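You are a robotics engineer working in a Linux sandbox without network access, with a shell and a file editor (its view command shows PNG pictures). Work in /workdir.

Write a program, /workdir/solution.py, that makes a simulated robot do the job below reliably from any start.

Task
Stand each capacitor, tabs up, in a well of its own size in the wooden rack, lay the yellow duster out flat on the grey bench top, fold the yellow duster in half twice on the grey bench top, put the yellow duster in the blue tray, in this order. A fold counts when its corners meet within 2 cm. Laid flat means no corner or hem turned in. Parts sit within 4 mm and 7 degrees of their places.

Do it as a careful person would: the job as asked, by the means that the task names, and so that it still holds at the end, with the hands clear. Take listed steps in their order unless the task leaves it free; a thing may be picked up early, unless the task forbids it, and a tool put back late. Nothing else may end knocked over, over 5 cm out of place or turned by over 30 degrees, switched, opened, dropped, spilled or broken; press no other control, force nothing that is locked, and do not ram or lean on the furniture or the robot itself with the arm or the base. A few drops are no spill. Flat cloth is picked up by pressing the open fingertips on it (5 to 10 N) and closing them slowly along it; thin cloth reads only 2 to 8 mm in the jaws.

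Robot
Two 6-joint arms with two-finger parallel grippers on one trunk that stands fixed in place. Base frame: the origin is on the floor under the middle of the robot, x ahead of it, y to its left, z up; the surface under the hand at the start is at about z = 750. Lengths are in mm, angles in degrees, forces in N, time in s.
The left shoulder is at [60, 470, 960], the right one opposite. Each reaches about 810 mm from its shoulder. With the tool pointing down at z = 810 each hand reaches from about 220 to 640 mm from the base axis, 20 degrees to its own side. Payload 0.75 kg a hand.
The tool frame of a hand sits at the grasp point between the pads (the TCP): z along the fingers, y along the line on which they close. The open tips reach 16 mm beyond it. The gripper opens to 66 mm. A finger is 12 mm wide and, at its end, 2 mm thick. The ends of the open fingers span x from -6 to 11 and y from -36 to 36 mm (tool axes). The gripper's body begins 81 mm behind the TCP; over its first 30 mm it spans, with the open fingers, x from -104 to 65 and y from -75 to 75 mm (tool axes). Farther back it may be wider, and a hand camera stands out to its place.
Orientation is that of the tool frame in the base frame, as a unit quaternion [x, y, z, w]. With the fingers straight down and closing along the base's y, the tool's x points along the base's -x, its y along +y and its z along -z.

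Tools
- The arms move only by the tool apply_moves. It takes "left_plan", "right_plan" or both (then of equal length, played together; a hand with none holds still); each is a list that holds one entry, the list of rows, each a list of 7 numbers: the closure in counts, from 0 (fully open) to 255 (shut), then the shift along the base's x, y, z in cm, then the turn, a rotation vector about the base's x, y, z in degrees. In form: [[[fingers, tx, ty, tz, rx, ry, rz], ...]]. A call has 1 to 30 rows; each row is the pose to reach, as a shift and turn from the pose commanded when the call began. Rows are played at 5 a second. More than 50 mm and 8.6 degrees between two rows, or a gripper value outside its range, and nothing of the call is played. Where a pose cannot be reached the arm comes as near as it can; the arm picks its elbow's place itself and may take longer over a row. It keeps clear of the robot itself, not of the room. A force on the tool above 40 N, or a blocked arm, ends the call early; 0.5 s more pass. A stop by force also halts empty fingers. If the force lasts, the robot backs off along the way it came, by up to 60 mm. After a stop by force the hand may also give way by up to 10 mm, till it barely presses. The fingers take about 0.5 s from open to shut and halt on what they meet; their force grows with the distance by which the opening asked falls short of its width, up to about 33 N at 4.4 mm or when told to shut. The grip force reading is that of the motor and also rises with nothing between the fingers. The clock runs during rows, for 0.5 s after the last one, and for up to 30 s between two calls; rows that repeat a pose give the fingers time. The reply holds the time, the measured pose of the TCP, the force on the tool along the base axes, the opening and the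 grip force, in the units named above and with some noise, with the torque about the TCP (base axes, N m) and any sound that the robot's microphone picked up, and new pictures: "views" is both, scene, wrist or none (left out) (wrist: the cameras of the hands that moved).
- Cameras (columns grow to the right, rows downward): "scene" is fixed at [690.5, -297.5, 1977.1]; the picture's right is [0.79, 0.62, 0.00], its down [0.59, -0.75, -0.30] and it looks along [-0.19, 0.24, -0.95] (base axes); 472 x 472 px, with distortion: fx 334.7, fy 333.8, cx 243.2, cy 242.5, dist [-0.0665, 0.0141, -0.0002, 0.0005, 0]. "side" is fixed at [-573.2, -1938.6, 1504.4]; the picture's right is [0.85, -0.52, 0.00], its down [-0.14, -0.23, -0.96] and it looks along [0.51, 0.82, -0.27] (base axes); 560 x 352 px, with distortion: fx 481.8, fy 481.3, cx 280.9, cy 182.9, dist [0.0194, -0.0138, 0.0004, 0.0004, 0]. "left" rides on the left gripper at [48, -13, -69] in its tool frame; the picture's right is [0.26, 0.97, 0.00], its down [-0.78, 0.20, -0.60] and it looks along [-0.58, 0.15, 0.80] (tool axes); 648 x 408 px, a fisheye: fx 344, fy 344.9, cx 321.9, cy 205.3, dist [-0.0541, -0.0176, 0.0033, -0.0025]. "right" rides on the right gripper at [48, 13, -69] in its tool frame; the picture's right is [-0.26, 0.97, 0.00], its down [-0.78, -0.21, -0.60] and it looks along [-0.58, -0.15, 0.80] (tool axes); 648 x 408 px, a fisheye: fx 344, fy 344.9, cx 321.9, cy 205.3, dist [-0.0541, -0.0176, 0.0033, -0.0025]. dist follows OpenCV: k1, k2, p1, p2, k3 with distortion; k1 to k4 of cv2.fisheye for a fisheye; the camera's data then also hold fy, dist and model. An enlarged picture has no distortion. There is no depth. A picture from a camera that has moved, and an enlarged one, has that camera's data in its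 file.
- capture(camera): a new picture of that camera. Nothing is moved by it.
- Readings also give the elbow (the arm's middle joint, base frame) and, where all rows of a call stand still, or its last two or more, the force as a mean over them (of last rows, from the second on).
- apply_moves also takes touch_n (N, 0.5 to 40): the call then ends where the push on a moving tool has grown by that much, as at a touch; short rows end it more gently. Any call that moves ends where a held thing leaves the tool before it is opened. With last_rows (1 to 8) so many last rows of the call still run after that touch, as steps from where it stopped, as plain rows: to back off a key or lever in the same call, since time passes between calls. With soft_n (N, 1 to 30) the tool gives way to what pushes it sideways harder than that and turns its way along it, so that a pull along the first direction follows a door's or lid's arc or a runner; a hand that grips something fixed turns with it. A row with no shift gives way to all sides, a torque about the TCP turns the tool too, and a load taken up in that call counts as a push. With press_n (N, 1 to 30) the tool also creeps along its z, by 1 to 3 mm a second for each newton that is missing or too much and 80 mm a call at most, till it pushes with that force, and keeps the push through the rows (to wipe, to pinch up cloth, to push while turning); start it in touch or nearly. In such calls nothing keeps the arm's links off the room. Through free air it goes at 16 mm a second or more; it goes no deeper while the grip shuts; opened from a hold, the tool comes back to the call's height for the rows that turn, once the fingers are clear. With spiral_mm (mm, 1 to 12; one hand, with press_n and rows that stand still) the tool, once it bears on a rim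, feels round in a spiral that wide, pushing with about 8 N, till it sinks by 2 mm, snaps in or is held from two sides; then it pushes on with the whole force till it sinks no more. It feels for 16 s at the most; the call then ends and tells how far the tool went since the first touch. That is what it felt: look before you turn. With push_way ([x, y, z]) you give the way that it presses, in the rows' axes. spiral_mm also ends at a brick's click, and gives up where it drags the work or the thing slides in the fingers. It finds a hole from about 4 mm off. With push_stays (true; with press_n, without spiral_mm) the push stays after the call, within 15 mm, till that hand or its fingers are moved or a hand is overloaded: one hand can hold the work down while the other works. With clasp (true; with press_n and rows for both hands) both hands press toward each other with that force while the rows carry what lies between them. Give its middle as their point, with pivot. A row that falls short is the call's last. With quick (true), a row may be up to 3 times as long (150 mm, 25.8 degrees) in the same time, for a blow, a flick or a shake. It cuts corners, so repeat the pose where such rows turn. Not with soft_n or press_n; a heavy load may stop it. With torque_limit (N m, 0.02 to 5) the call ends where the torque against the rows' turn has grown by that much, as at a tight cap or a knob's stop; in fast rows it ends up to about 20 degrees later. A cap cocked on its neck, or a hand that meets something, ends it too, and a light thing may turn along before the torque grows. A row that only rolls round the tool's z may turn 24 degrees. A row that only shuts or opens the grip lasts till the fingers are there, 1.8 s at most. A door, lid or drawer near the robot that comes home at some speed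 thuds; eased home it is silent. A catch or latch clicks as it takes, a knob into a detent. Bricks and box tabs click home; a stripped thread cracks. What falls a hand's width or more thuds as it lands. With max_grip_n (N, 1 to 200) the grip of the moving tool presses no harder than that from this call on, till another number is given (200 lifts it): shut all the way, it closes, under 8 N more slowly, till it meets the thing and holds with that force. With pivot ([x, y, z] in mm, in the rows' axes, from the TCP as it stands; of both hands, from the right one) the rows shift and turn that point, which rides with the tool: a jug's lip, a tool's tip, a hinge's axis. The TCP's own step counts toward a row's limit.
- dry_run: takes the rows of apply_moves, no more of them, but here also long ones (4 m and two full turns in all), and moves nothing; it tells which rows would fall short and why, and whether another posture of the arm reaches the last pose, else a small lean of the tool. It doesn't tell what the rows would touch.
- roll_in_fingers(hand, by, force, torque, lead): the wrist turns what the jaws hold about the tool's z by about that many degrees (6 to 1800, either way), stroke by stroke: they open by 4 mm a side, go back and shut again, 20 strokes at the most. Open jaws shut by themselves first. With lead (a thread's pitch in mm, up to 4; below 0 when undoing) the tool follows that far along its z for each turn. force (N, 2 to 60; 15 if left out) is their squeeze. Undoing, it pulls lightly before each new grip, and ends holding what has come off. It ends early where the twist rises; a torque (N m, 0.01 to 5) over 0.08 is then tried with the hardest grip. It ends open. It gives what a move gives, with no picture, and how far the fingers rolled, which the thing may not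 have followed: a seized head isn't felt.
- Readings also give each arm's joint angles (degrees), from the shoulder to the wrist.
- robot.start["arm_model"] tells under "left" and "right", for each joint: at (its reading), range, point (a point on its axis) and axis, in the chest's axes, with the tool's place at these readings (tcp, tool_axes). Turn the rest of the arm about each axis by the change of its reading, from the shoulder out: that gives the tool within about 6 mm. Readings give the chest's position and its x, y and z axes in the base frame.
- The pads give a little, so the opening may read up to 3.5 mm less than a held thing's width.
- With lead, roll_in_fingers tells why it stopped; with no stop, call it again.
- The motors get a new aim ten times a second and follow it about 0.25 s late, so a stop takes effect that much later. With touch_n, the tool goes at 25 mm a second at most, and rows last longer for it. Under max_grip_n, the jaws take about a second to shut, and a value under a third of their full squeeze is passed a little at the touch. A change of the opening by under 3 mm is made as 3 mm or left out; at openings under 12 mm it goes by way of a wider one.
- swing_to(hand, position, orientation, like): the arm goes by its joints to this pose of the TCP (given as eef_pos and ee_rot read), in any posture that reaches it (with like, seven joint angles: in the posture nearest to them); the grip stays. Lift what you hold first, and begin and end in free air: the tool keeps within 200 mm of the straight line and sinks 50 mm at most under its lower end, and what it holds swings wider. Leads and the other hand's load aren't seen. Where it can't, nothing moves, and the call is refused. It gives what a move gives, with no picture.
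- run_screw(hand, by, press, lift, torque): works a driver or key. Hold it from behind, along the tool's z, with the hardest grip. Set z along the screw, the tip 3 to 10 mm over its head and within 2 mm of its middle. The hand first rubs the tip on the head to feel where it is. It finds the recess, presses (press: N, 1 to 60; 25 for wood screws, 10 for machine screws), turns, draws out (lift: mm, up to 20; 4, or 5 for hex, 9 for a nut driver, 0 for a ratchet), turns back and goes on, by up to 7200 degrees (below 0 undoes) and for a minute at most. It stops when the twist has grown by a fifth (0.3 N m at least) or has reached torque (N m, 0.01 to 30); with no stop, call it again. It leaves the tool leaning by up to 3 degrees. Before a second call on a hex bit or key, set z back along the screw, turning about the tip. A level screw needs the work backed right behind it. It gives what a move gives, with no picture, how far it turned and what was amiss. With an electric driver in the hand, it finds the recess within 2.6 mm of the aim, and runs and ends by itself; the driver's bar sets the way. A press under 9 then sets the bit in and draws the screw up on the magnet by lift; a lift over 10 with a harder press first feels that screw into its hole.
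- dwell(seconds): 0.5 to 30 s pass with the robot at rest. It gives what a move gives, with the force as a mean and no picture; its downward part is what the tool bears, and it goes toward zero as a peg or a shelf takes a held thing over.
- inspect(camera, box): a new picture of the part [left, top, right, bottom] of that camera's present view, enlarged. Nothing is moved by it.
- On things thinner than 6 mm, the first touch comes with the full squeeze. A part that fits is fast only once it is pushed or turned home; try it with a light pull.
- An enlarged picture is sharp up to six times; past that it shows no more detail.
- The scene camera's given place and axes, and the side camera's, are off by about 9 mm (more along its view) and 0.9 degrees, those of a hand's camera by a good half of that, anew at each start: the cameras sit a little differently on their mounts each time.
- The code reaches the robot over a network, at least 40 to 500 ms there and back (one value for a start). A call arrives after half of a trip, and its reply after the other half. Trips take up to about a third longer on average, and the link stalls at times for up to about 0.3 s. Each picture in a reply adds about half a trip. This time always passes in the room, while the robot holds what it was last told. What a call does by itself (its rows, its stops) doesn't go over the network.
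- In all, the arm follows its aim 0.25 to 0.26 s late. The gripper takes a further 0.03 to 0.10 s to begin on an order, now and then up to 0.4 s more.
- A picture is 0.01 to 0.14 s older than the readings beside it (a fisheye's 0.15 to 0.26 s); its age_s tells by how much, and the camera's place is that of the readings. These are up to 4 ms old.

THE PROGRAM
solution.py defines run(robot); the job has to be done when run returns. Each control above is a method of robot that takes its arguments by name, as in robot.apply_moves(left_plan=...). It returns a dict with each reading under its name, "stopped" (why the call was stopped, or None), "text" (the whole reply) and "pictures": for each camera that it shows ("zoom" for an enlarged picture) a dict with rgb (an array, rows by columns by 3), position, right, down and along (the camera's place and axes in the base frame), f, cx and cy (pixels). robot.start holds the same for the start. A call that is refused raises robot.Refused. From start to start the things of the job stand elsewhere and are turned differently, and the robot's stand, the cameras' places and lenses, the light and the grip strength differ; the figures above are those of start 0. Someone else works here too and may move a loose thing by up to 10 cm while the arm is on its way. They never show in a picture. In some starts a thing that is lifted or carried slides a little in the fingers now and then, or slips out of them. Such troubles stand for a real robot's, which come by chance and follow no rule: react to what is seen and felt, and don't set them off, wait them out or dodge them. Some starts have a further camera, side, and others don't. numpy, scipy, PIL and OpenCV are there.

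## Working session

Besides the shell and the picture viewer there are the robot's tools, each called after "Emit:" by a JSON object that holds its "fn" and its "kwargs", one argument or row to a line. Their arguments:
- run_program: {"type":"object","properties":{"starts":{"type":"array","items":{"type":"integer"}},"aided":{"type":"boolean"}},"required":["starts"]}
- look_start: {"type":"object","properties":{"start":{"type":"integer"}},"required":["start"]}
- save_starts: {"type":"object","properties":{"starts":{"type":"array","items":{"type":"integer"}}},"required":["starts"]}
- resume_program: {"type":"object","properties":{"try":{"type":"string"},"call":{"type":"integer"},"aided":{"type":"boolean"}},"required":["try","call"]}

Start 0 reads:
t: 0.0
left_eef_pos: [315.8, 324.6, 1010.5]
left_ee_rot: [0.0, 1.0, 0.003, -0.004]
left_wrist_force: [-1.0, 0.8, 0.8]
left_wrist_torque: [0.0, 0.03, 0.0]
left_gripper_width: 66.0
left_gripper_force: 0.1
left_joint angles: [29.7, -10.9, 0.0, 111.6, 0.0, 79.9, 29.6]
left_elbow: [60.8, 469.2, 1266.0]
right_eef_pos: [353.8, 1.8, 965.0]
right_ee_rot: [-0.001, 1.0, -0.006, -0.004]
right_wrist_force: [-1.0, -1.0, 0.6]
right_wrist_torque: [0.0, -0.02, -0.01]
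right_gripper_width: 66.0
right_gripper_force: 0.0
right_joint angles: [58.1, 48.0, 0.0, 32.7, 0.1, 100.2, 58.0]
right_elbow: [198.9, -246.9, 1116.8]
chest position: [-0.2, -0.0, 960.1]
chest axes: [[1.0, 0.0, 0.0], [0.0, 1.0, 0.0], [0.0, 0.0, 1.0]]
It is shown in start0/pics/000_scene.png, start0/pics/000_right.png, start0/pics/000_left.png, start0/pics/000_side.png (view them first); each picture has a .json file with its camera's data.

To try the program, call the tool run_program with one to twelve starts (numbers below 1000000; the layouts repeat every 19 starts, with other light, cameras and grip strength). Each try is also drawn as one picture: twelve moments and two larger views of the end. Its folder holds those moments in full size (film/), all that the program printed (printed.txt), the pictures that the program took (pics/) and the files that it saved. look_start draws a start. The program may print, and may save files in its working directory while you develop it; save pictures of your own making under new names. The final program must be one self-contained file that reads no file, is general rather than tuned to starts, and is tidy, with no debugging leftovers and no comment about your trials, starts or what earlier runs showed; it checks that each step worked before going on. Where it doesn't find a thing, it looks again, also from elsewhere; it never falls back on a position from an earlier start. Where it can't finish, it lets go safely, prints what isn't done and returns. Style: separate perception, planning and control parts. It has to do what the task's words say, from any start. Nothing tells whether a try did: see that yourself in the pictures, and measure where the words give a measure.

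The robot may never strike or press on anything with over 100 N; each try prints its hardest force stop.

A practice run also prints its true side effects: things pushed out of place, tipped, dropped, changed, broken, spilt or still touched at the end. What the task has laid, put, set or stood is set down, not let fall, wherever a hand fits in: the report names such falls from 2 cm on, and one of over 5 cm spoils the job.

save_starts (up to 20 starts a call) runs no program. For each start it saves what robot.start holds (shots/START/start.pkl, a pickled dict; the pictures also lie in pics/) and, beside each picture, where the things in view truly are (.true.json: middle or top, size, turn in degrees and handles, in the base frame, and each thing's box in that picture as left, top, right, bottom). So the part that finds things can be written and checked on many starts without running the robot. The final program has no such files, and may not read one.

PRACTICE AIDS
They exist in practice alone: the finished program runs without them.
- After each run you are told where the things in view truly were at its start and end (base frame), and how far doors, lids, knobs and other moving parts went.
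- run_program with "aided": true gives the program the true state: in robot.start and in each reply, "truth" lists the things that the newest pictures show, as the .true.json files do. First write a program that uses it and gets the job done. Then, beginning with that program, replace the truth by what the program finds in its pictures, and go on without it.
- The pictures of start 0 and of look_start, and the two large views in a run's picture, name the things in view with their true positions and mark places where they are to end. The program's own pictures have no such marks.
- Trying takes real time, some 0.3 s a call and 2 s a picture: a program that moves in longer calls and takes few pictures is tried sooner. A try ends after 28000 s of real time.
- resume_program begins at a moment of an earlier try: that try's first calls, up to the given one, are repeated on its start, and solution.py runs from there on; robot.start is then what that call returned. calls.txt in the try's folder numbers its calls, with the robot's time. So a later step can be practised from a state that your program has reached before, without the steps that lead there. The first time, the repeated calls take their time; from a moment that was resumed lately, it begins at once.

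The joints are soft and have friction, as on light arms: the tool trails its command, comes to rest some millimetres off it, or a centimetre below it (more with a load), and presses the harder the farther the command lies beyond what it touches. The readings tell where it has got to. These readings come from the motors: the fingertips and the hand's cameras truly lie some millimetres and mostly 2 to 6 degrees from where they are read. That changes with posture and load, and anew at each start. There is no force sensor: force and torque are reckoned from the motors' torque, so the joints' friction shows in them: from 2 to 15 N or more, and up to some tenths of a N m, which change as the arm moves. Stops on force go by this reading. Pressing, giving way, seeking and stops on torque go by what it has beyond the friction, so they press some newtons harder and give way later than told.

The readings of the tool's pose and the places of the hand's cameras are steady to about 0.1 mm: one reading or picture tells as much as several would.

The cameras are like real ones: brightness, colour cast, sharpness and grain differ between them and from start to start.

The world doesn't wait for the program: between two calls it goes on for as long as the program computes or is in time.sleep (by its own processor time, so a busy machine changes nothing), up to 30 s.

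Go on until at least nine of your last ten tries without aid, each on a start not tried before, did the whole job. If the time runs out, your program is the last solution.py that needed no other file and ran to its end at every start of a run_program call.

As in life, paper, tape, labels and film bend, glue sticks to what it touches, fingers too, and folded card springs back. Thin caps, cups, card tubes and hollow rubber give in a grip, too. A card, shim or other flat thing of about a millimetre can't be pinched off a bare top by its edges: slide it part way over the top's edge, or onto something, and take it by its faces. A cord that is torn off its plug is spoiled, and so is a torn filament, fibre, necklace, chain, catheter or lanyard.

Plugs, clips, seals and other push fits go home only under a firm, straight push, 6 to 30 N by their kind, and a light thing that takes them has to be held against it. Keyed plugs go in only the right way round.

```bash
cd /workdir && ls -laR . | head -60 && cat start0/pics/*.json && nproc && free -g && python3 -c "import cv2, scipy, numpy; print(cv2.__version__, scipy.__version__, numpy.__version__)"
```

```text
.:
total 16
drwxr-xr-x  4 agent agent 4096 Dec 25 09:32 .
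drwxr-xr-x 22 root  root  4096 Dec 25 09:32 ..
drwxr-xr-x  2 agent agent 4096 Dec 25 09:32 pics
drwxr-xr-x  3 agent agent 4096 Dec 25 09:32 start0

./pics:
total 8
drwxr-xr-x 2 agent agent 4096 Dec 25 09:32 .
drwxr-xr-x 4 agent agent 4096 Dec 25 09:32 ..

./start0:
total 12
drwxr-xr-x 3 agent agent 4096 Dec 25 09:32 .
drwxr-xr-x 4 agent agent 4096 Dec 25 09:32 ..
drwxr-xr-x 2 agent agent 4096 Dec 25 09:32 pics

./start0/pics:
total 1316
drwxr-xr-x 2 agent agent   4096 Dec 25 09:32 .
drwxr-xr-x 3 agent agent   4096 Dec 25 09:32 ..
-rw-r--r-- 1 agent agent    273 Jan  1  1970 000_left.json
-rw-r--r-- 1 agent agent 361285 Jan  1  1970 000_left.png
-rw-r--r-- 1 agent agent    275 Jan  1  1970 000_right.json
-rw-r--r-- 1 agent agent 369826 Jan  1  1970 000_right.png
-rw-r--r-- 1 agent agent    274 Jan  1  1970 000_scene.json
-rw-r--r-- 1 agent agent 321476 Jan  1  1970 000_scene.png
-rw-r--r-- 1 agent agent    277 Jan  1  1970 000_side.json
-rw-r--r-- 1 agent agent 262027 Jan  1  1970 000_side.png
{"position": [268.7, 311.0, 1080.1], "right": [-0.2549, 0.967, 0.0071], "down": [0.7802, 0.2014, 0.5923], "along": [0.5712, 0.1565, -0.8058], "f": 344.0, "cx": 321.9, "cy": 205.3, "fy": 344.9, "dist": [-0.0541, -0.0176, 0.0033, -0.0025], "model": "fisheye", "age_s": 0.209}{"position": [307.1, 14.6, 1033.8], "right": [0.2553, 0.9667, -0.0146], "down": [0.7803, -0.1971, 0.5936], "along": [0.5709, -0.1629, -0.8046], "f": 344.0, "cx": 321.9, "cy": 205.3, "fy": 344.9, "dist": [-0.0541, -0.0176, 0.0033, -0.0025], "model": "fisheye", "age_s": 0.236}{"position": [690.5, -297.5, 1977.1], "right": [0.7852, 0.6192, 0.0], "down": [0.5897, -0.7478, -0.305], "along": [-0.1888, 0.2395, -0.9524], "f": 334.7, "cx": 243.2, "cy": 242.5, "fy": 333.8, "dist": [-0.0665, 0.0141, -0.0002, 0.0005, 0], "model":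 "radial", "age_s": 0.042}{"position": [-573.2, -1938.6, 1504.4], "right": [0.8514, -0.5244, 0.0], "down": [-0.1399, -0.2272, -0.9637], "along": [0.5054, 0.8206, -0.2668], "f": 481.8, "cx": 280.9, "cy": 182.9, "fy": 481.3, "dist": [0.0194, -0.0138, 0.0004, 0.0004, 0], "model": "radial", "age_s": 0.049}2
               total        used        free      shared  buff/cache   available
Mem:               3           0           3           0           0           3
Swap:              0           0           0
4.12.0 1.16.1 2.3.5
```

View /workdir/start0/pics/000_scene.png

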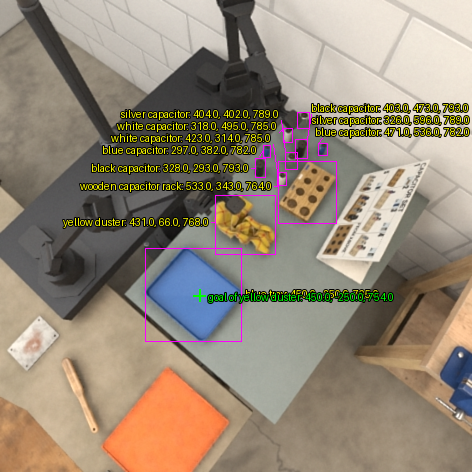

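View /workdir/start0/pics/000_right.png

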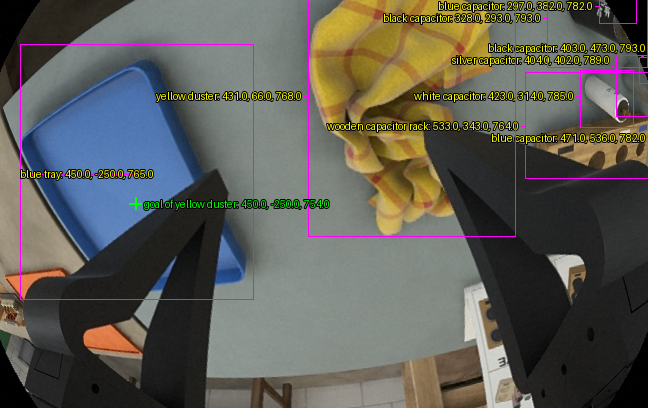

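View /workdir/start0/pics/000_left.png

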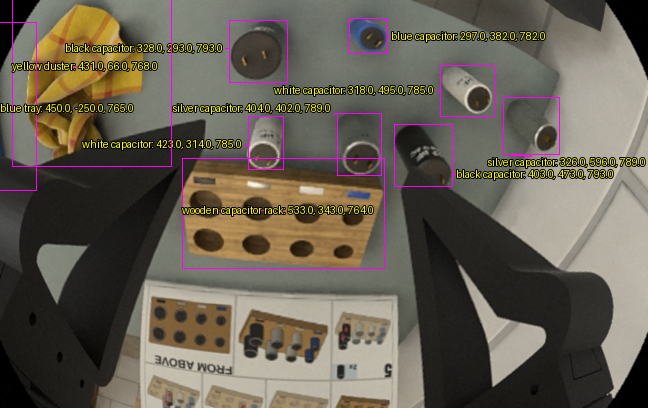

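View /workdir/start0/pics/000_side.png

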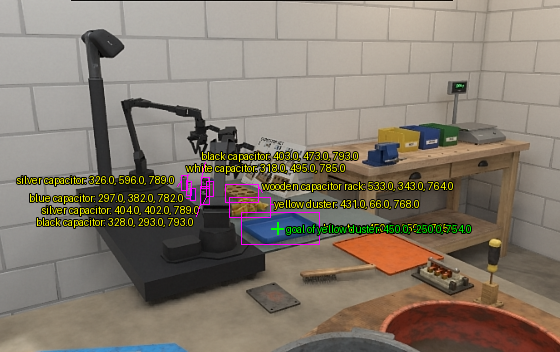

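Emit:
{"fn": "save_starts", "kwargs": {
  "starts": [0,1,2,3,4,5,6,7,8,9,10,11,12,13,14,15,16,17,18]
}}

```text
shots/0: start.pkl, pics/000_scene.true.json, pics/000_right.true.json, pics/000_left.true.json, pics/000_side.true.json
shots/1: start.pkl, pics/000_scene.true.json, pics/000_right.true.json, pics/000_left.true.json, pics/000_side.true.json
shots/2: start.pkl, pics/000_scene.true.json, pics/000_right.true.json, pics/000_left.true.json, pics/000_side.true.json
shots/3: start.pkl, pics/000_scene.true.json, pics/000_right.true.json, pics/000_left.true.json, pics/000_side.true.json
shots/4: start.pkl, pics/000_scene.true.json, pics/000_right.true.json, pics/000_left.true.json, pics/000_side.true.json
shots/5: start.pkl, pics/000_scene.true.json, pics/000_right.true.json, pics/000_left.true.json, pics/000_side.true.json
shots/6: start.pkl, pics/000_scene.true.json, pics/000_right.true.json, pics/000_left.true.json, pics/000_side.true.json
shots/7: start.pkl, pics/000_scene.true.json, pics/000_right.true.json, pics/000_left.true.json, pics/000_side.true.json
shots/8: start.pkl, pics/000_scene.true.json, pics/000_right.true.json, pics/000_left.true.json, pics/000_side.true.json
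shots/9: start.pkl, pics/000_scene.true.json, pics/000_right.true.json, pics/000_left.true.json, pics/000_side.true.json
shots/10: start.pkl, pics/000_scene.true.json, pics/000_right.true.json, pics/000_left.true.json, pics/000_side.true.json
shots/11: start.pkl, pics/000_scene.true.json, pics/000_right.true.json, pics/000_left.true.json, pics/000_side.true.json
shots/12: start.pkl, pics/000_scene.true.json, pics/000_right.true.json, pics/000_left.true.json, pics/000_side.true.json
shots/13: start.pkl, pics/000_scene.true.json, pics/000_right.true.json, pics/000_left.true.json, pics/000_side.true.json
shots/14: start.pkl, pics/000_scene.true.json, pics/000_right.true.json, pics/000_left.true.json, pics/000_side.true.json
shots/15: start.pkl, pics/000_scene.true.json, pics/000_right.true.json, pics/000_left.true.json, pics/000_side.true.json
shots/16: start.pkl, pics/000_scene.true.json, pics/000_right.true.json, pics/000_left.true.json, pics/000_side.true.json
shots/17: start.pkl, pics/000_scene.true.json, pics/000_right.true.json, pics/000_left.true.json, pics/000_side.true.json
shots/18: start.pkl, pics/000_scene.true.json, pics/000_right.true.json, pics/000_left.true.json, pics/000_side.true.json
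```

```bash
cd /workdir && ls shots/0 shots/0/pics && cat shots/0/pics/000_scene.true.json && python3 -c "
import pickle,pprint
s=pickle.load(open('shots/0/start.pkl','rb'))
for k,v in s.items():
    if k=='pictures':
        for c,p in v.items(): print(c,{a:(b if a!='rgb' else b.shape) for a,b in p.items()})
    else: print(k, ':', v)
"
```

```text
shots/0:
pics
start.pkl

shots/0/pics:
000_left.json
000_left.png
000_left.true.json
000_right.json
000_right.png
000_right.true.json
000_scene.json
000_scene.png
000_scene.true.json
000_side.json
000_side.png
000_side.true.json
{"time_s": 0.0, "things": [{"name": "wooden capacitor rack", "centre": [533.0, 343.0, 764.0], "size": [230.0, 130.0, 28.0], "yaw": -85.0, "tilt": 0, "foot_top_z": [750.0, 778.0], "box": [278, 161, 336, 223]}, {"name": "blue capacitor", "centre": [297.0, 382.0, 782.0], "size": [25.0, 25.0, 64.0], "yaw": -116.0, "tilt": 0, "foot_top_z": [750.0, 814.0], "box": [263, 145, 270, 157]}, {"name": "blue capacitor", "centre": [471.0, 536.0, 782.0], "size": [25.0, 25.0, 64.0], "yaw": -70.0, "tilt": 0, "foot_top_z": [750.0, 814.0], "box": [318, 143, 327, 155]}, {"name": "white capacitor", "centre": [423.0, 314.0, 785.0], "size": [30.0, 30.0, 71.0], "yaw": -107.0, "tilt": 0, "foot_top_z": [750.0, 821.0], "box": [277, 172, 286, 185]}, {"name": "white capacitor", "centre": [318.0, 495.0, 785.0], "size": [30.0, 30.0, 71.0], "yaw": -59.0, "tilt": 0, "foot_top_z": [750.0, 821.0], "box": [283, 128, 292, 142]}, {"name": "silver capacitor", "centre": [326.0, 596.0, 789.0], "size": [35.0, 35.0, 79.0], "yaw": -101.0, "tilt": 0, "foot_top_z": [750.0, 829.0], "box": [297, 112, 309, 128]}, {"name": "silver capacitor", "centre": [404.0, 402.0, 789.0], "size": [35.0, 35.0, 79.0], "yaw": -102.0, "tilt": 0, "foot_top_z": [750.0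, 829.0], "box": [285, 152, 297, 169]}, {"name": "black capacitor", "centre": [403.0, 473.0, 793.0], "size": [40.0, 40.0, 87.0], "yaw": -70.0, "tilt": 0, "foot_top_z": [750.0, 837.0], "box": [295, 139, 307, 158]}, {"name": "black capacitor", "centre": [328.0, 293.0, 793.0], "size": [40.0, 40.0, 87.0], "yaw": -62.0, "tilt": 0, "foot_top_z": [750.0, 837.0], "box": [255, 158, 265, 177]}, {"name": "yellow duster", "centre": [431.0, 66.0, 768.0], "corners": [[346.0, 163.0, 752.0], [328.0, 13.0, 765.0], [569.0, 37.0, 763.0], [536.0, 117.0, 766.0]], "top_z": 810.0, "own_corners": [[517.0, 90.0, 751.0], [569.0, 37.0, 763.0], [298.0, 75.0, 752.0], [399.0, 164.0, 751.0]], "lies_open": 0.26, "box": [215, 195, 275, 254]}, {"name": "grey bench top", "top": [600.0, 115.0, 750.0], "size": [1040.0, 680.0], "yaw": 90.0}, {"name": "duster tray", "top": [450.0, -250.0, 754.0], "size": [224.0, 274.0], "yaw": -90.0}, {"name": "blue tray", "centre": [450.0, -250.0, 765.0], "size": [230.0, 280.0, 30.0], "yaw": -90.0, "tilt": 0, "foot_top_z": [750.0, 780.0], "box": [145, 248, 241, 341]}]}stopped : None
text : t: 0.0
left_eef_pos: [315.8, 324.6, 1010.5]
left_ee_rot: [0.0, 1.0, 0.003, -0.004]
left_wrist_force: [-1.0, 0.8, 0.8]
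left_wrist_torque: [0.0, 0.03, 0.0]
left_gripper_width: 66.0
left_gripper_force: 0.1
left_joint angles: [29.7, -10.9, 0.0, 111.6, 0.0, 79.9, 29.6]
left_elbow: [60.8, 469.2, 1266.0]
right_eef_pos: [353.8, 1.8, 965.0]
right_ee_rot: [-0.001, 1.0, -0.006, -0.004]
right_wrist_force: [-1.0, -1.0, 0.6]
right_wrist_torque: [0.0, -0.02, -0.01]
right_gripper_width: 66.0
right_gripper_force: 0.0
right_joint angles: [58.1, 48.0, 0.0, 32.7, 0.1, 100.2, 58.0]
right_elbow: [198.9, -246.9, 1116.8]
chest position: [-0.2, -0.0, 960.1]
chest axes: [[1.0, 0.0, 0.0], [0.0, 1.0, 0.0], [0.0, 0.0, 1.0]]
t : 0.0
left_eef_pos : [315.8, 324.6, 1010.5]
left_ee_rot : [0.0, 1.0, 0.003, -0.004]
left_wrist_force : [-1.0, 0.8, 0.8]
left_wrist_torque : [0.0, 0.03, 0.0]
left_gripper_width : 66.0
left_gripper_force : 0.1
left_joint angles : [29.7, -10.9, 0.0, 111.6, 0.0, 79.9, 29.6]
left_elbow : [60.8, 469.2, 1266.0]
right_eef_pos : [353.8, 1.8, 965.0]
right_ee_rot : [-0.001, 1.0, -0.006, -0.004]
right_wrist_force : [-1.0, -1.0, 0.6]
right_wrist_torque : [0.0, -0.02, -0.01]
right_gripper_width : 66.0
right_gripper_force : 0.0
right_joint angles : [58.1, 48.0, 0.0, 32.7, 0.1, 100.2, 58.0]
right_elbow : [198.9, -246.9, 1116.8]
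chest position : [-0.2, -0.0, 960.1]
chest axes : [[1.0, 0.0, 0.0], [0.0, 1.0, 0.0], [0.0, 0.0, 1.0]]
scene {'position': array([ 690.5, -297.5, 1977.1]), 'right': array([0.7852, 0.6192, 0.    ]), 'down': array([ 0.5897, -0.7478, -0.305 ]), 'along': array([-0.1888,  0.2395, -0.9524]), 'f': 334.7, 'cx': 243.2, 'cy': 242.5, 'fy': 333.8, 'dist': array([-0.0665,  0.0141, -0.0002,  0.0005,  0.    ]), 'model': 'radial', 'age_s': 0.042, 'rgb': (472, 472, 3)}
right {'position': array([ 307.1,   14.6, 1033.8]), 'right': array([ 0.2553,  0.9667, -0.0146]), 'down': array([ 0.7803, -0.1971,  0.5936]), 'along': array([ 0.5709, -0.1629, -0.8046]), 'f': 344.0, 'cx': 321.9, 'cy': 205.3, 'fy': 344.9, 'dist': array([-0.0541, -0.0176,  0.0033, -0.0025]), 'model': 'fisheye', 'age_s': 0.236, 'rgb': (408, 648, 3)}
left {'position': array([ 268.7,  311. , 1080.1]), 'right': array([-0.2549,  0.967 ,  0.0071]), 'down': array([0.7802, 0.2014, 0.5923]), 'along': array([ 0.5712,  0.1565, -0.8058]), 'f': 344.0, 'cx': 321.9, 'cy': 205.3, 'fy': 344.9, 'dist': array([-0.0541, -0.0176,  0.0033, -0.0025]), 'model': 'fisheye', 'age_s': 0.209, 'rgb': (408, 648, 3)}
side {'position': array([ -573.2, -1938.6,  1504.4]), 'right': array([ 0.8514, -0.5244,  0.    ]), 'down': array([-0.1399, -0.2272, -0.9637]), 'along': array([ 0.5054,  0.8206, -0.2668]), 'f': 481.8, 'cx': 280.9, 'cy': 182.9, 'fy': 481.3, 'dist': array([ 0.0194, -0.0138,  0.0004,  0.0004,  0.    ]), 'model': 'radial', 'age_s': 0.049, 'rgb': (352, 560, 3)}
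arm_model : {'left': {'at': [29.65, -10.95, 0.0, 111.63, -0.03, 79.93, 29.56], 'range': [[-175.0, 175.0], [-104.0, 70.0], [0.0, 0.0], [2.0, 178.0], [-175.0, 175.0], [-105.0, 126.0], [-175.0, 175.0]], 'point': [[60.0, 470.0, -48.0], [60.0, 470.0, 0.0], [60.0, 470.0, 0.0], [61.3, 469.3, 305.8], [232.1, 372.0, 268.8], [317.5, 323.4, 250.2], [316.5, 324.0, 145.5]], 'axis': [[0.0, 0.0, -1.0], [0.4947, 0.8691, 0.0], [0.0, 0.0, 0.0], [0.4947, 0.8691, 0.0], [-0.854, 0.4861, 0.1854], [0.4948, 0.869, 0.0004], [0.0091, -0.0057, 0.9999]], 'slides': [False, False, False, False, False, False, False], 'tcp': [315.7, 324.6, 50.5], 'tool_axes': [[-1.0, 0.0008, 0.0083], [0.0009, 1.0, 0.0057], [-0.0083, 0.0057, -0.9999]]}, 'right': {'at': [58.07, 47.99, 0.0, 32.74, 0.06, 100.18, 57.97], 'range': [[-175.0, 175.0], [-104.0, 70.0], [0.0, 0.0], [2.0, 178.0], [-175.0, 175.0], [-105.0, 126.0], [-175.0, 175.0]], 'point': [[60.0, -470.0, -48.1], [60.0, -470.0, 0.0], [60.0, -470.0, 0.0], [199.0, -247.0, 156.5], [303.4, -79.5, 188.7], [355.6, 4.3, 204.9], [354.6, 2.9, 100.1]], 'axis': [[0.0, 0.0, 1.0], [-0.8487, 0.5289, 0.0], [0.0, 0.0, 0.0], [-0.8487, 0.5289, 0.0], [0.522, 0.8376, 0.1611], [-0.8488, 0.5288, 0.0011], [-0.0093, -0.013, -0.9999]], 'slides': [False, False, False, False, False, False, False], 'tcp': [353.8, 1.7, 5.1], 'tool_axes': [[-1.0, -0.001, 0.0086], [-0.0011, 0.9999, -0.013], [-0.0085, -0.013, -0.9999]]}}
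```

```bash
cd /workdir && mkdir -p v && python3 -c "
import pickle,numpy as np,cv2
ims=[]
for i in range(19):
    s=pickle.load(open(f'shots/{i}/start.pkl','rb'))
    im=s['pictures']['scene']['rgb'].copy()
    cv2.putText(im,str(i),(5,25),0,0.9,(255,0,0),2)
    ims.append(im); print(i,im.shape,s['pictures']['scene']['position'],s['left_eef_pos'],s['right_eef_pos'],list(s['pictures']))
ims.append(ims[0]*0)
for k in range(2):
    part=ims[k*12:(k+1)*12]
    rows=[np.hstack(part[r*4:r*4+4]) for r in range(len(part)//4)]
    cv2.imwrite(f'v/m{k}.png',np.vstack(rows)[...,::-1])
"
```

```text
0 (472, 472, 3) [ 690.5 -297.5 1977.1] [315.8, 324.6, 1010.5] [353.8, 1.8, 965.0] ['scene', 'right', 'left', 'side']
1 (472, 472, 3) [  54.8  175.6 1970.8] [359.1, 407.0, 1098.9] [354.4, 6.9, 968.3] ['scene', 'right', 'left', 'side']
2 (472, 472, 3) [ 746.4  -32.2 2022.5] [343.0, 437.1, 1072.9] [353.3, 5.0, 965.0] ['scene', 'right', 'left', 'side']
3 (472, 472, 3) [ 753.9  231.7 2037.4] [303.0, 424.5, 1080.3] [353.6, 10.6, 964.7] ['scene', 'right', 'left', 'side']
4 (472, 472, 3) [ 729.2   66.5 2053.3] [361.6, 392.6, 992.6] [288.5, 19.1, 965.7] ['scene', 'right', 'left', 'side']
5 (472, 472, 3) [ 830.8  213.8 2002.5] [409.7, 439.5, 1022.9] [351.8, -31.0, 966.1] ['scene', 'right', 'left', 'side']
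6 (472, 472, 3) [ 733.4  198.3 2046. ] [333.1, 353.8, 1021.8] [289.3, 14.2, 1007.0] ['scene', 'right', 'left', 'side']
7 (472, 472, 3) [ 742.4 -247.9 1956.1] [298.2, 344.1, 1068.6] [353.6, 7.9, 965.4] ['scene', 'right', 'left', 'side']
8 (472, 472, 3) [ 623.2 -187.5 1985.5] [351.6, 458.6, 1007.9] [286.9, 37.1, 965.7] ['scene', 'right', 'left', 'side']
9 (472, 472, 3) [ 575.   -60.1 2062. ] [350.7, 457.8, 1011.1] [288.2, 26.0, 996.2] ['scene', 'right', 'left', 'side']
10 (472, 472, 3) [ -31.5  126.1 2336.9] [345.6, 448.7, 1003.2] [286.8, 40.2, 965.4] ['scene', 'right', 'left', 'side']
11 (472, 472, 3) [-137.3   12.4 1476.4] [294.9, 372.3, 1038.8] [289.3, 14.7, 966.0] ['scene', 'right', 'left', 'side']
12 (472, 472, 3) [ 882.7  -71.6 1990.9] [270.6, 376.3, 1073.3] [353.8, 7.0, 965.4] ['scene', 'right', 'left', 'side']
13 (472, 472, 3) [ 704.2  216.8 2042. ] [398.5, 401.4, 1062.6] [353.5, -4.0, 965.7] ['scene', 'right', 'left', 'side']
14 (472, 472, 3) [ 681.5   30.9 2035.8] [358.4, 408.0, 1000.1] [289.1, -25.1, 1036.8] ['scene', 'right', 'left', 'side']
15 (472, 472, 3) [ 772.7  135.9 2040.4] [347.8, 459.2, 1020.0] [353.5, 2.3, 964.7] ['scene', 'right', 'left', 'side']
16 (472, 472, 3) [ 753.2  202.9 2024.9] [292.7, 405.3, 1067.8] [288.7, 23.4, 966.2] ['scene', 'right', 'left', 'side']
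17 (472, 472, 3) [ 889.9 -120.9 1941.7] [385.2, 403.0, 1008.0] [288.3, 26.3, 966.2] ['scene', 'right', 'left', 'side']
18 (472, 472, 3) [ 820.1  -27.7 1989.6] [325.9, 367.5, 1024.6] [353.8, -2.0, 965.2] ['scene', 'right', 'left', 'side']
```

View /workdir/v/m0.png

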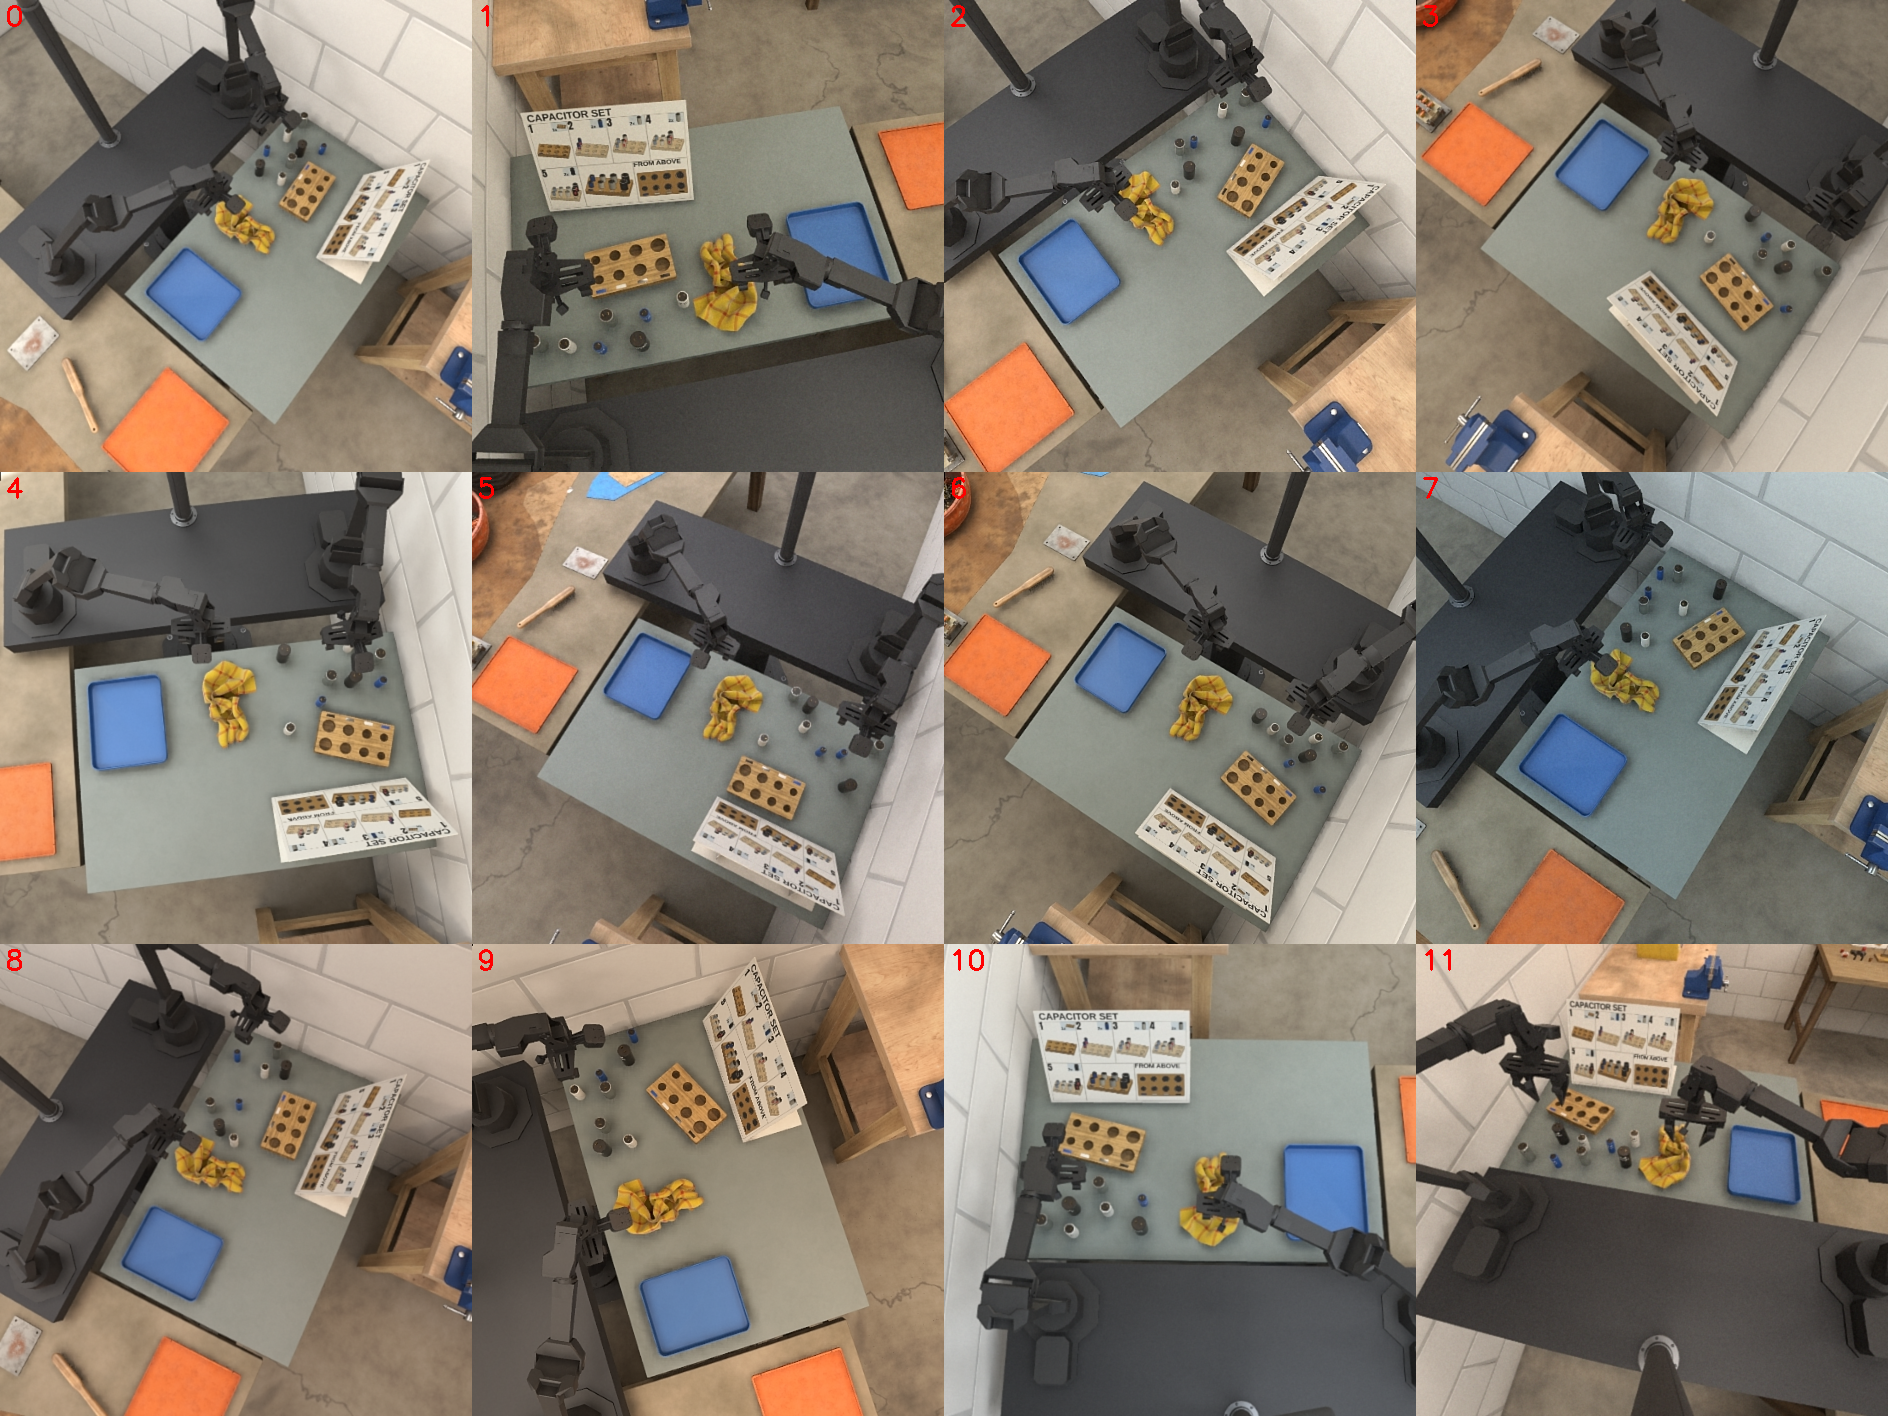

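View /workdir/v/m1.png

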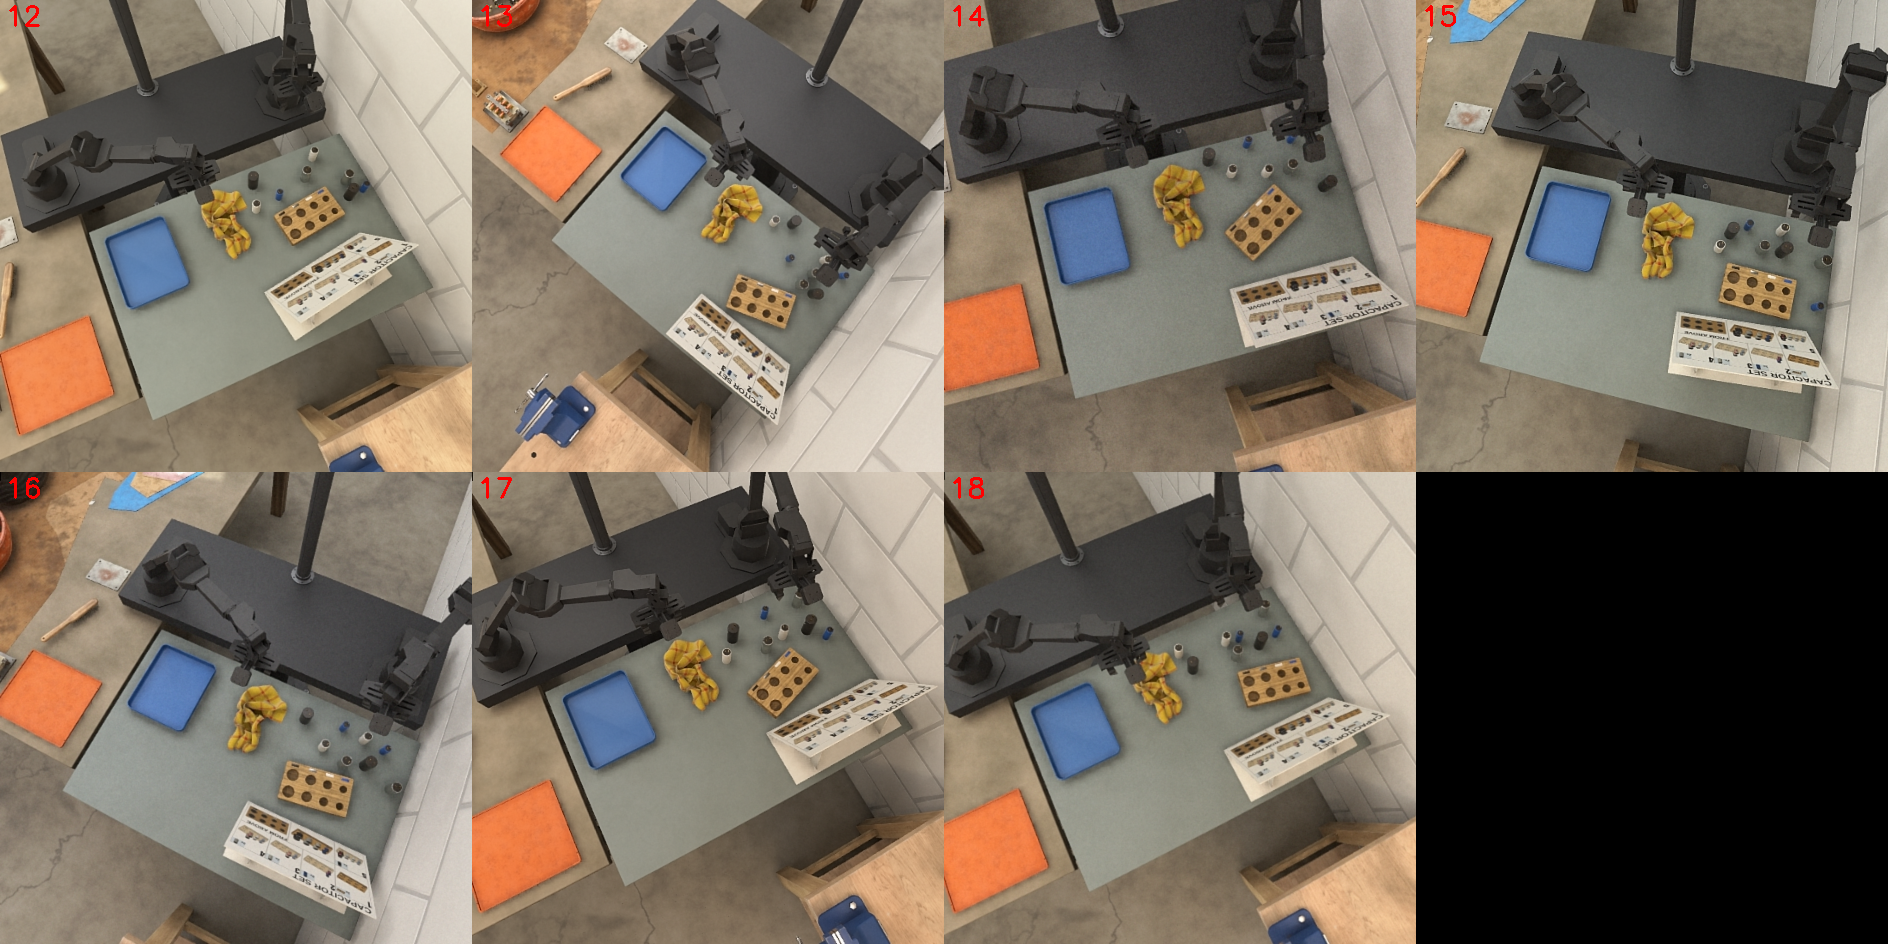

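```bash
cd /workdir && python3 -c "
import json,glob
for i in range(19):
    T={}
    for f in glob.glob(f'shots/{i}/pics/*.true.json'):
        for t in json.load(open(f))['things']:
            T[(t['name'],tuple(t.get('centre',t.get('top',[]))))]=t
    print('==',i)
    caps=[]
    for k,t in sorted(T.items()):
        if 'capacitor' in k[0] and 'rack' not in k[0]: caps.append('%s(%d,%d d%d h%d t%d)'%(k[0][:3],*k[1][:2],t['size'][0],t['size'][2],t['tilt']))
        elif 'yellow' in k[0]: print('  dust',t['centre'],t['lies_open'],t['top_z'])
        elif 'duster tray' not in k[0]: print('  ',k[0][:10],k[1],t['size'],t['yaw'],end='')
    print('\n  ',' '.join(caps))
"
```

```text
== 0
   blue tray (450.0, -250.0, 765.0) [230.0, 280.0, 30.0] -90.0   grey bench (600.0, 115.0, 750.0) [1040.0, 680.0] 90.0   wooden cap (533.0, 343.0, 764.0) [230.0, 130.0, 28.0] -85.0  dust [431.0, 66.0, 768.0] 0.26 810.0

   bla(328,293 d40 h87 t0) bla(403,473 d40 h87 t0) blu(297,382 d25 h64 t0) blu(471,536 d25 h64 t0) sil(326,596 d35 h79 t0) sil(404,402 d35 h79 t0) whi(318,495 d30 h71 t0) whi(423,314 d30 h71 t0)
== 1
   blue tray (450.0, -250.0, 765.0) [230.0, 280.0, 30.0] -90.0   grey bench (600.0, 115.0, 750.0) [1040.0, 680.0] 90.0   wooden cap (519.0, 316.0, 764.0) [230.0, 130.0, 28.0] -86.0  dust [431.0, 66.0, 768.0] 0.26 810.0

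   bla(304,315 d40 h87 t0) bla(495,546 d40 h87 t0) blu(309,418 d25 h64 t0) blu(372,293 d25 h64 t0) sil(347,572 d35 h79 t0) sil(380,386 d35 h79 t0) whi(328,498 d30 h71 t0) whi(394,191 d30 h71 t0)
== 2
   blue tray (400.0, -250.0, 765.0) [230.0, 280.0, 30.0] -90.0   grey bench (550.0, 115.0, 750.0) [1040.0, 680.0] 90.0   wooden cap (529.0, 416.0, 764.0) [230.0, 130.0, 28.0] -71.0  dust [381.0, 66.0, 768.0] 0.26 810.0

   bla(378,267 d40 h87 t0) bla(383,474 d40 h87 t0) blu(303,346 d25 h64 t0) blu(398,595 d25 h64 t0) sil(282,592 d35 h79 t0) sil(290,295 d35 h79 t0) whi(272,499 d30 h71 t0) whi(394,196 d30 h71 t0)
== 3
   blue tray (450.0, -250.0, 765.0) [230.0, 280.0, 30.0] -90.0   grey bench (600.0, 115.0, 750.0) [1040.0, 680.0] 90.0   wooden cap (545.0, 391.0, 764.0) [230.0, 130.0, 28.0] -105.0  dust [431.0, 66.0, 768.0] 0.26 810.0

   bla(294,286 d40 h87 t0) bla(390,472 d40 h87 t0) blu(333,370 d25 h64 t0) blu(497,558 d25 h64 t0) sil(320,590 d35 h79 t0) sil(399,386 d35 h79 t0) whi(314,447 d30 h71 t0) whi(447,213 d30 h71 t0)
== 4
   blue tray (450.0, -250.0, 765.0) [230.0, 280.0, 30.0] -90.0   grey bench (600.0, 115.0, 750.0) [1040.0, 680.0] 90.0   wooden cap (592.0, 443.0, 764.0) [230.0, 130.0, 28.0] -109.0  dust [431.0, 66.0, 768.0] 0.26 810.0

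   bla(298,262 d40 h87 t0) bla(407,467 d40 h87 t0) blu(425,556 d25 h64 t0) blu(464,357 d25 h64 t0) sil(343,559 d35 h79 t0) sil(393,395 d35 h79 t0) whi(292,479 d30 h71 t0) whi(538,246 d30 h71 t0)
== 5
   blue tray (450.0, -250.0, 765.0) [230.0, 280.0, 30.0] -90.0   grey bench (600.0, 115.0, 750.0) [1040.0, 680.0] 90.0   leaflet (820.0, 381.0, 883.0) [420.0, 193.0, 265.0] -89.0   wooden cap (629.0, 302.0, 764.0) [230.0, 130.0, 28.0] -88.0  dust [431.0, 66.0, 768.0] 0.26 810.0

   bla(303,321 d40 h87 t0) bla(508,540 d40 h87 t0) blu(412,486 d25 h64 t0) blu(437,419 d25 h64 t0) sil(289,256 d35 h79 t0) sil(339,582 d35 h79 t0) whi(381,334 d30 h71 t0) whi(489,225 d30 h71 t0)
== 6
   blue tray (450.0, -250.0, 765.0) [230.0, 280.0, 30.0] -90.0   grey bench (600.0, 115.0, 750.0) [1040.0, 680.0] 90.0   wooden cap (562.0, 388.0, 764.0) [230.0, 130.0, 28.0] -101.0  dust [431.0, 66.0, 768.0] 0.26 810.0

   bla(350,267 d40 h87 t0) bla(385,476 d40 h87 t0) blu(438,437 d25 h64 t0) blu(460,569 d25 h64 t0) sil(298,559 d35 h79 t0) sil(374,389 d35 h79 t0) whi(312,474 d30 h71 t0) whi(363,331 d30 h71 t0)
== 7
   blue tray (450.0, -250.0, 765.0) [230.0, 280.0, 30.0] -90.0   grey bench (600.0, 115.0, 750.0) [1040.0, 680.0] 90.0   wooden cap (582.0, 376.0, 764.0) [230.0, 130.0, 28.0] -111.0  dust [431.0, 66.0, 768.0] 0.26 810.0

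   bla(335,220 d40 h87 t0) bla(516,554 d40 h87 t0) blu(294,497 d25 h64 t0) blu(306,401 d25 h64 t0) sil(323,346 d35 h79 t0) sil(353,526 d35 h79 t0) whi(402,238 d30 h71 t0) whi(445,418 d30 h71 t0)
== 8
   blue tray (400.0, -250.0, 765.0) [230.0, 280.0, 30.0] -90.0   grey bench (550.0, 115.0, 750.0) [1040.0, 680.0] 90.0   wooden cap (565.0, 334.0, 764.0) [230.0, 130.0, 28.0] -87.0  dust [381.0, 66.0, 768.0] 0.26 810.0

   bla(349,210 d40 h87 t0) bla(466,519 d40 h87 t0) blu(276,503 d25 h64 t0) blu(370,325 d25 h64 t0) sil(281,274 d35 h79 t0) sil(403,584 d35 h79 t0) whi(397,487 d30 h71 t0) whi(415,191 d30 h71 t0)
== 9
   blue tray (450.0, -250.0, 765.0) [230.0, 280.0, 30.0] -90.0   grey bench (600.0, 115.0, 750.0) [1040.0, 680.0] 90.0   wooden cap (608.0, 343.0, 764.0) [230.0, 130.0, 28.0] -65.0  dust [431.0, 66.0, 768.0] 0.26 810.0

   bla(325,279 d40 h87 t0) bla(474,540 d40 h87 t0) blu(380,504 d25 h64 t0) blu(510,601 d25 h64 t0) sil(344,348 d35 h79 t0) sil(388,450 d35 h79 t0) whi(295,475 d30 h71 t0) whi(409,277 d30 h71 t0)
== 10
   blue tray (400.0, -250.0, 765.0) [230.0, 280.0, 30.0] -90.0   grey bench (550.0, 115.0, 750.0) [1040.0, 680.0] 90.0   wooden cap (543.0, 396.0, 764.0) [230.0, 130.0, 28.0] -104.0  dust [381.0, 66.0, 768.0] 0.26 810.0

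   bla(289,273 d40 h87 t0) bla(343,469 d40 h87 t0) blu(366,269 d25 h64 t0) blu(428,604 d25 h64 t0) sil(297,543 d35 h79 t0) sil(408,390 d35 h79 t0) whi(274,465 d30 h71 t0) whi(337,369 d30 h71 t0)
== 11
   blue tray (400.0, -250.0, 765.0) [230.0, 280.0, 30.0] -90.0   grey bench (550.0, 115.0, 750.0) [1040.0, 680.0] 90.0   wooden cap (512.0, 438.0, 764.0) [230.0, 130.0, 28.0] -109.0  dust [381.0, 66.0, 768.0] 0.26 810.0

   bla(315,209 d40 h87 t0) bla(370,455 d40 h87 t0) blu(267,436 d25 h64 t0) blu(361,271 d25 h64 t0) sil(277,544 d35 h79 t0) sil(297,347 d35 h79 t0) whi(352,365 d30 h71 t0) whi(403,197 d30 h71 t0)
== 12
   blue tray (450.0, -250.0, 765.0) [230.0, 280.0, 30.0] -90.0   grey bench (600.0, 115.0, 750.0) [1040.0, 680.0] 90.0   wooden cap (529.0, 356.0, 764.0) [230.0, 130.0, 28.0] -83.0  dust [431.0, 66.0, 768.0] 0.26 810.0

   bla(325,222 d40 h87 t0) bla(515,536 d40 h87 t0) blu(412,289 d25 h64 t0) blu(514,599 d25 h64 t0) sil(379,416 d35 h79 t0) sil(454,554 d35 h79 t0) whi(311,485 d30 h71 t0) whi(423,190 d30 h71 t0)
== 13
   blue tray (450.0, -250.0, 765.0) [230.0, 280.0, 30.0] -90.0   grey bench (600.0, 115.0, 750.0) [1040.0, 680.0] 90.0   wooden cap (621.0, 366.0, 764.0) [230.0, 130.0, 28.0] -72.0  dust [431.0, 66.0, 768.0] 0.26 810.0

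   bla(310,282 d40 h87 t0) bla(476,505 d40 h87 t0) blu(353,551 d25 h64 t0) blu(427,353 d25 h64 t0) sil(417,456 d35 h79 t0) sil(478,445 d35 h79 t0) whi(349,462 d30 h71 t0) whi(352,221 d30 h71 t0)
== 14
   blue tray (450.0, -250.0, 765.0) [230.0, 280.0, 30.0] -90.0   grey bench (600.0, 115.0, 750.0) [1040.0, 680.0] 90.0   wooden cap (555.0, 318.0, 764.0) [230.0, 130.0, 28.0] -60.0  dust [431.0, 66.0, 768.0] 0.26 810.0

   bla(304,200 d40 h87 t0) bla(489,552 d40 h87 t0) blu(284,340 d25 h64 t0) blu(305,489 d25 h64 t0) sil(344,559 d35 h79 t0) sil(401,452 d35 h79 t0) whi(368,262 d30 h71 t0) whi(396,375 d30 h71 t0)
== 15
   blue tray (450.0, -250.0, 765.0) [230.0, 280.0, 30.0] -90.0   grey bench (600.0, 115.0, 750.0) [1040.0, 680.0] 90.0   leaflet (731.0, 383.0, 883.0) [420.0, 193.0, 265.0] -86.0   wooden cap (529.0, 408.0, 764.0) [230.0, 130.0, 28.0] -92.0  dust [431.0, 66.0, 768.0] 0.26 810.0

   bla(354,288 d40 h87 t0) bla(381,466 d40 h87 t0) blu(318,341 d25 h64 t0) blu(539,603 d25 h64 t0) sil(387,397 d35 h79 t0) sil(391,600 d35 h79 t0) whi(310,454 d30 h71 t0) whi(414,258 d30 h71 t0)
== 16
   blue tray (400.0, -250.0, 765.0) [230.0, 280.0, 30.0] -90.0   grey bench (550.0, 115.0, 750.0) [1040.0, 680.0] 90.0   wooden cap (515.0, 363.0, 764.0) [230.0, 130.0, 28.0] -81.0  dust [381.0, 66.0, 768.0] 0.26 810.0

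   bla(300,235 d40 h87 t0) bla(366,488 d40 h87 t0) blu(275,370 d25 h64 t0) blu(292,529 d25 h64 t0) sil(395,415 d35 h79 t0) sil(406,594 d35 h79 t0) whi(283,451 d30 h71 t0) whi(370,330 d30 h71 t0)
== 17
   blue tray (400.0, -250.0, 765.0) [230.0, 280.0, 30.0] -90.0   grey bench (550.0, 115.0, 750.0) [1040.0, 680.0] 90.0   leaflet (778.0, 401.0, 883.0) [420.0, 193.0, 265.0] -90.0   wooden cap (556.0, 330.0, 764.0) [230.0, 130.0, 28.0] -70.0  dust [381.0, 66.0, 768.0] 0.26 810.0

   bla(321,260 d40 h87 t0) bla(414,518 d40 h87 t0) blu(293,407 d25 h64 t0) blu(470,566 d25 h64 t0) sil(303,542 d35 h79 t0) sil(414,344 d35 h79 t0) whi(385,200 d30 h71 t0) whi(395,424 d30 h71 t0)
== 18
   blue tray (400.0, -250.0, 765.0) [230.0, 280.0, 30.0] -90.0   grey bench (550.0, 115.0, 750.0) [1040.0, 680.0] 90.0   wooden cap (554.0, 444.0, 764.0) [230.0, 130.0, 28.0] -103.0  dust [381.0, 66.0, 768.0] 0.26 810.0

   bla(377,214 d40 h87 t0) bla(401,474 d40 h87 t0) blu(348,418 d25 h64 t0) blu(390,550 d25 h64 t0) sil(291,552 d35 h79 t0) sil(405,375 d35 h79 t0) whi(302,195 d30 h71 t0) whi(336,368 d30 h71 t0)
```

```bash
cd /workdir && cat > solution.py <<'EOF'
import numpy as np, time
def proj(c,p):
    d=np.array(p)-c['position']
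    x,y,z=d@c['right'],d@c['down'],d@c['along']
    return c['cx']+c['f']*x/z, c['cy']+c['f']*y/z
def run(robot):
    print([a for a in dir(robot) if not a.startswith('_')])
    print(robot.start.keys())
    sc=robot.start['pictures']['scene']
    r=robot.apply_moves(right_plan=[[[0,0,-4*k,0.5*k,0,0,0] for k in range(1,7)]],views='none')
    print(r['text'])
    for p,h in (((431,66,760),45),((533,343,778),40),((360,420,790),60),((760,380,880),80)):
        u,v=proj(sc,p)
        t=time.time()
        r=robot.inspect(camera='scene',box=[int(u-h),int(v-h),int(u+h),int(v+h)])
        print(r['text'],time.time()-t)
        print({k:(v if k!='rgb' else v.shape) for k,v in r['pictures']['zoom'].items()})
    r=robot.inspect(camera='left',box=[170,130,400,290])
    print(r['text'])
    print({k:(v if k!='rgb' else v.shape) for k,v in r['pictures']['zoom'].items()})
    r=robot.inspect(camera='left',box=[150,0,500,220])
    print({k:(v if k!='rgb' else v.shape) for k,v in r['pictures']['zoom'].items()})
    r=robot.capture(camera='left')
    print(r.keys(), r['text'])
    r=robot.dry_run(left_plan=[[[0,30,-30,-20,0,0,0]]])
    print(r)
    r=robot.apply_moves(left_plan=[[[255,0,0,0,0,0,0]]*3],views='wrist')
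    print({k:v for k,v in r.items() if k!='pictures'})
EOF
```

```text
(no output)
```

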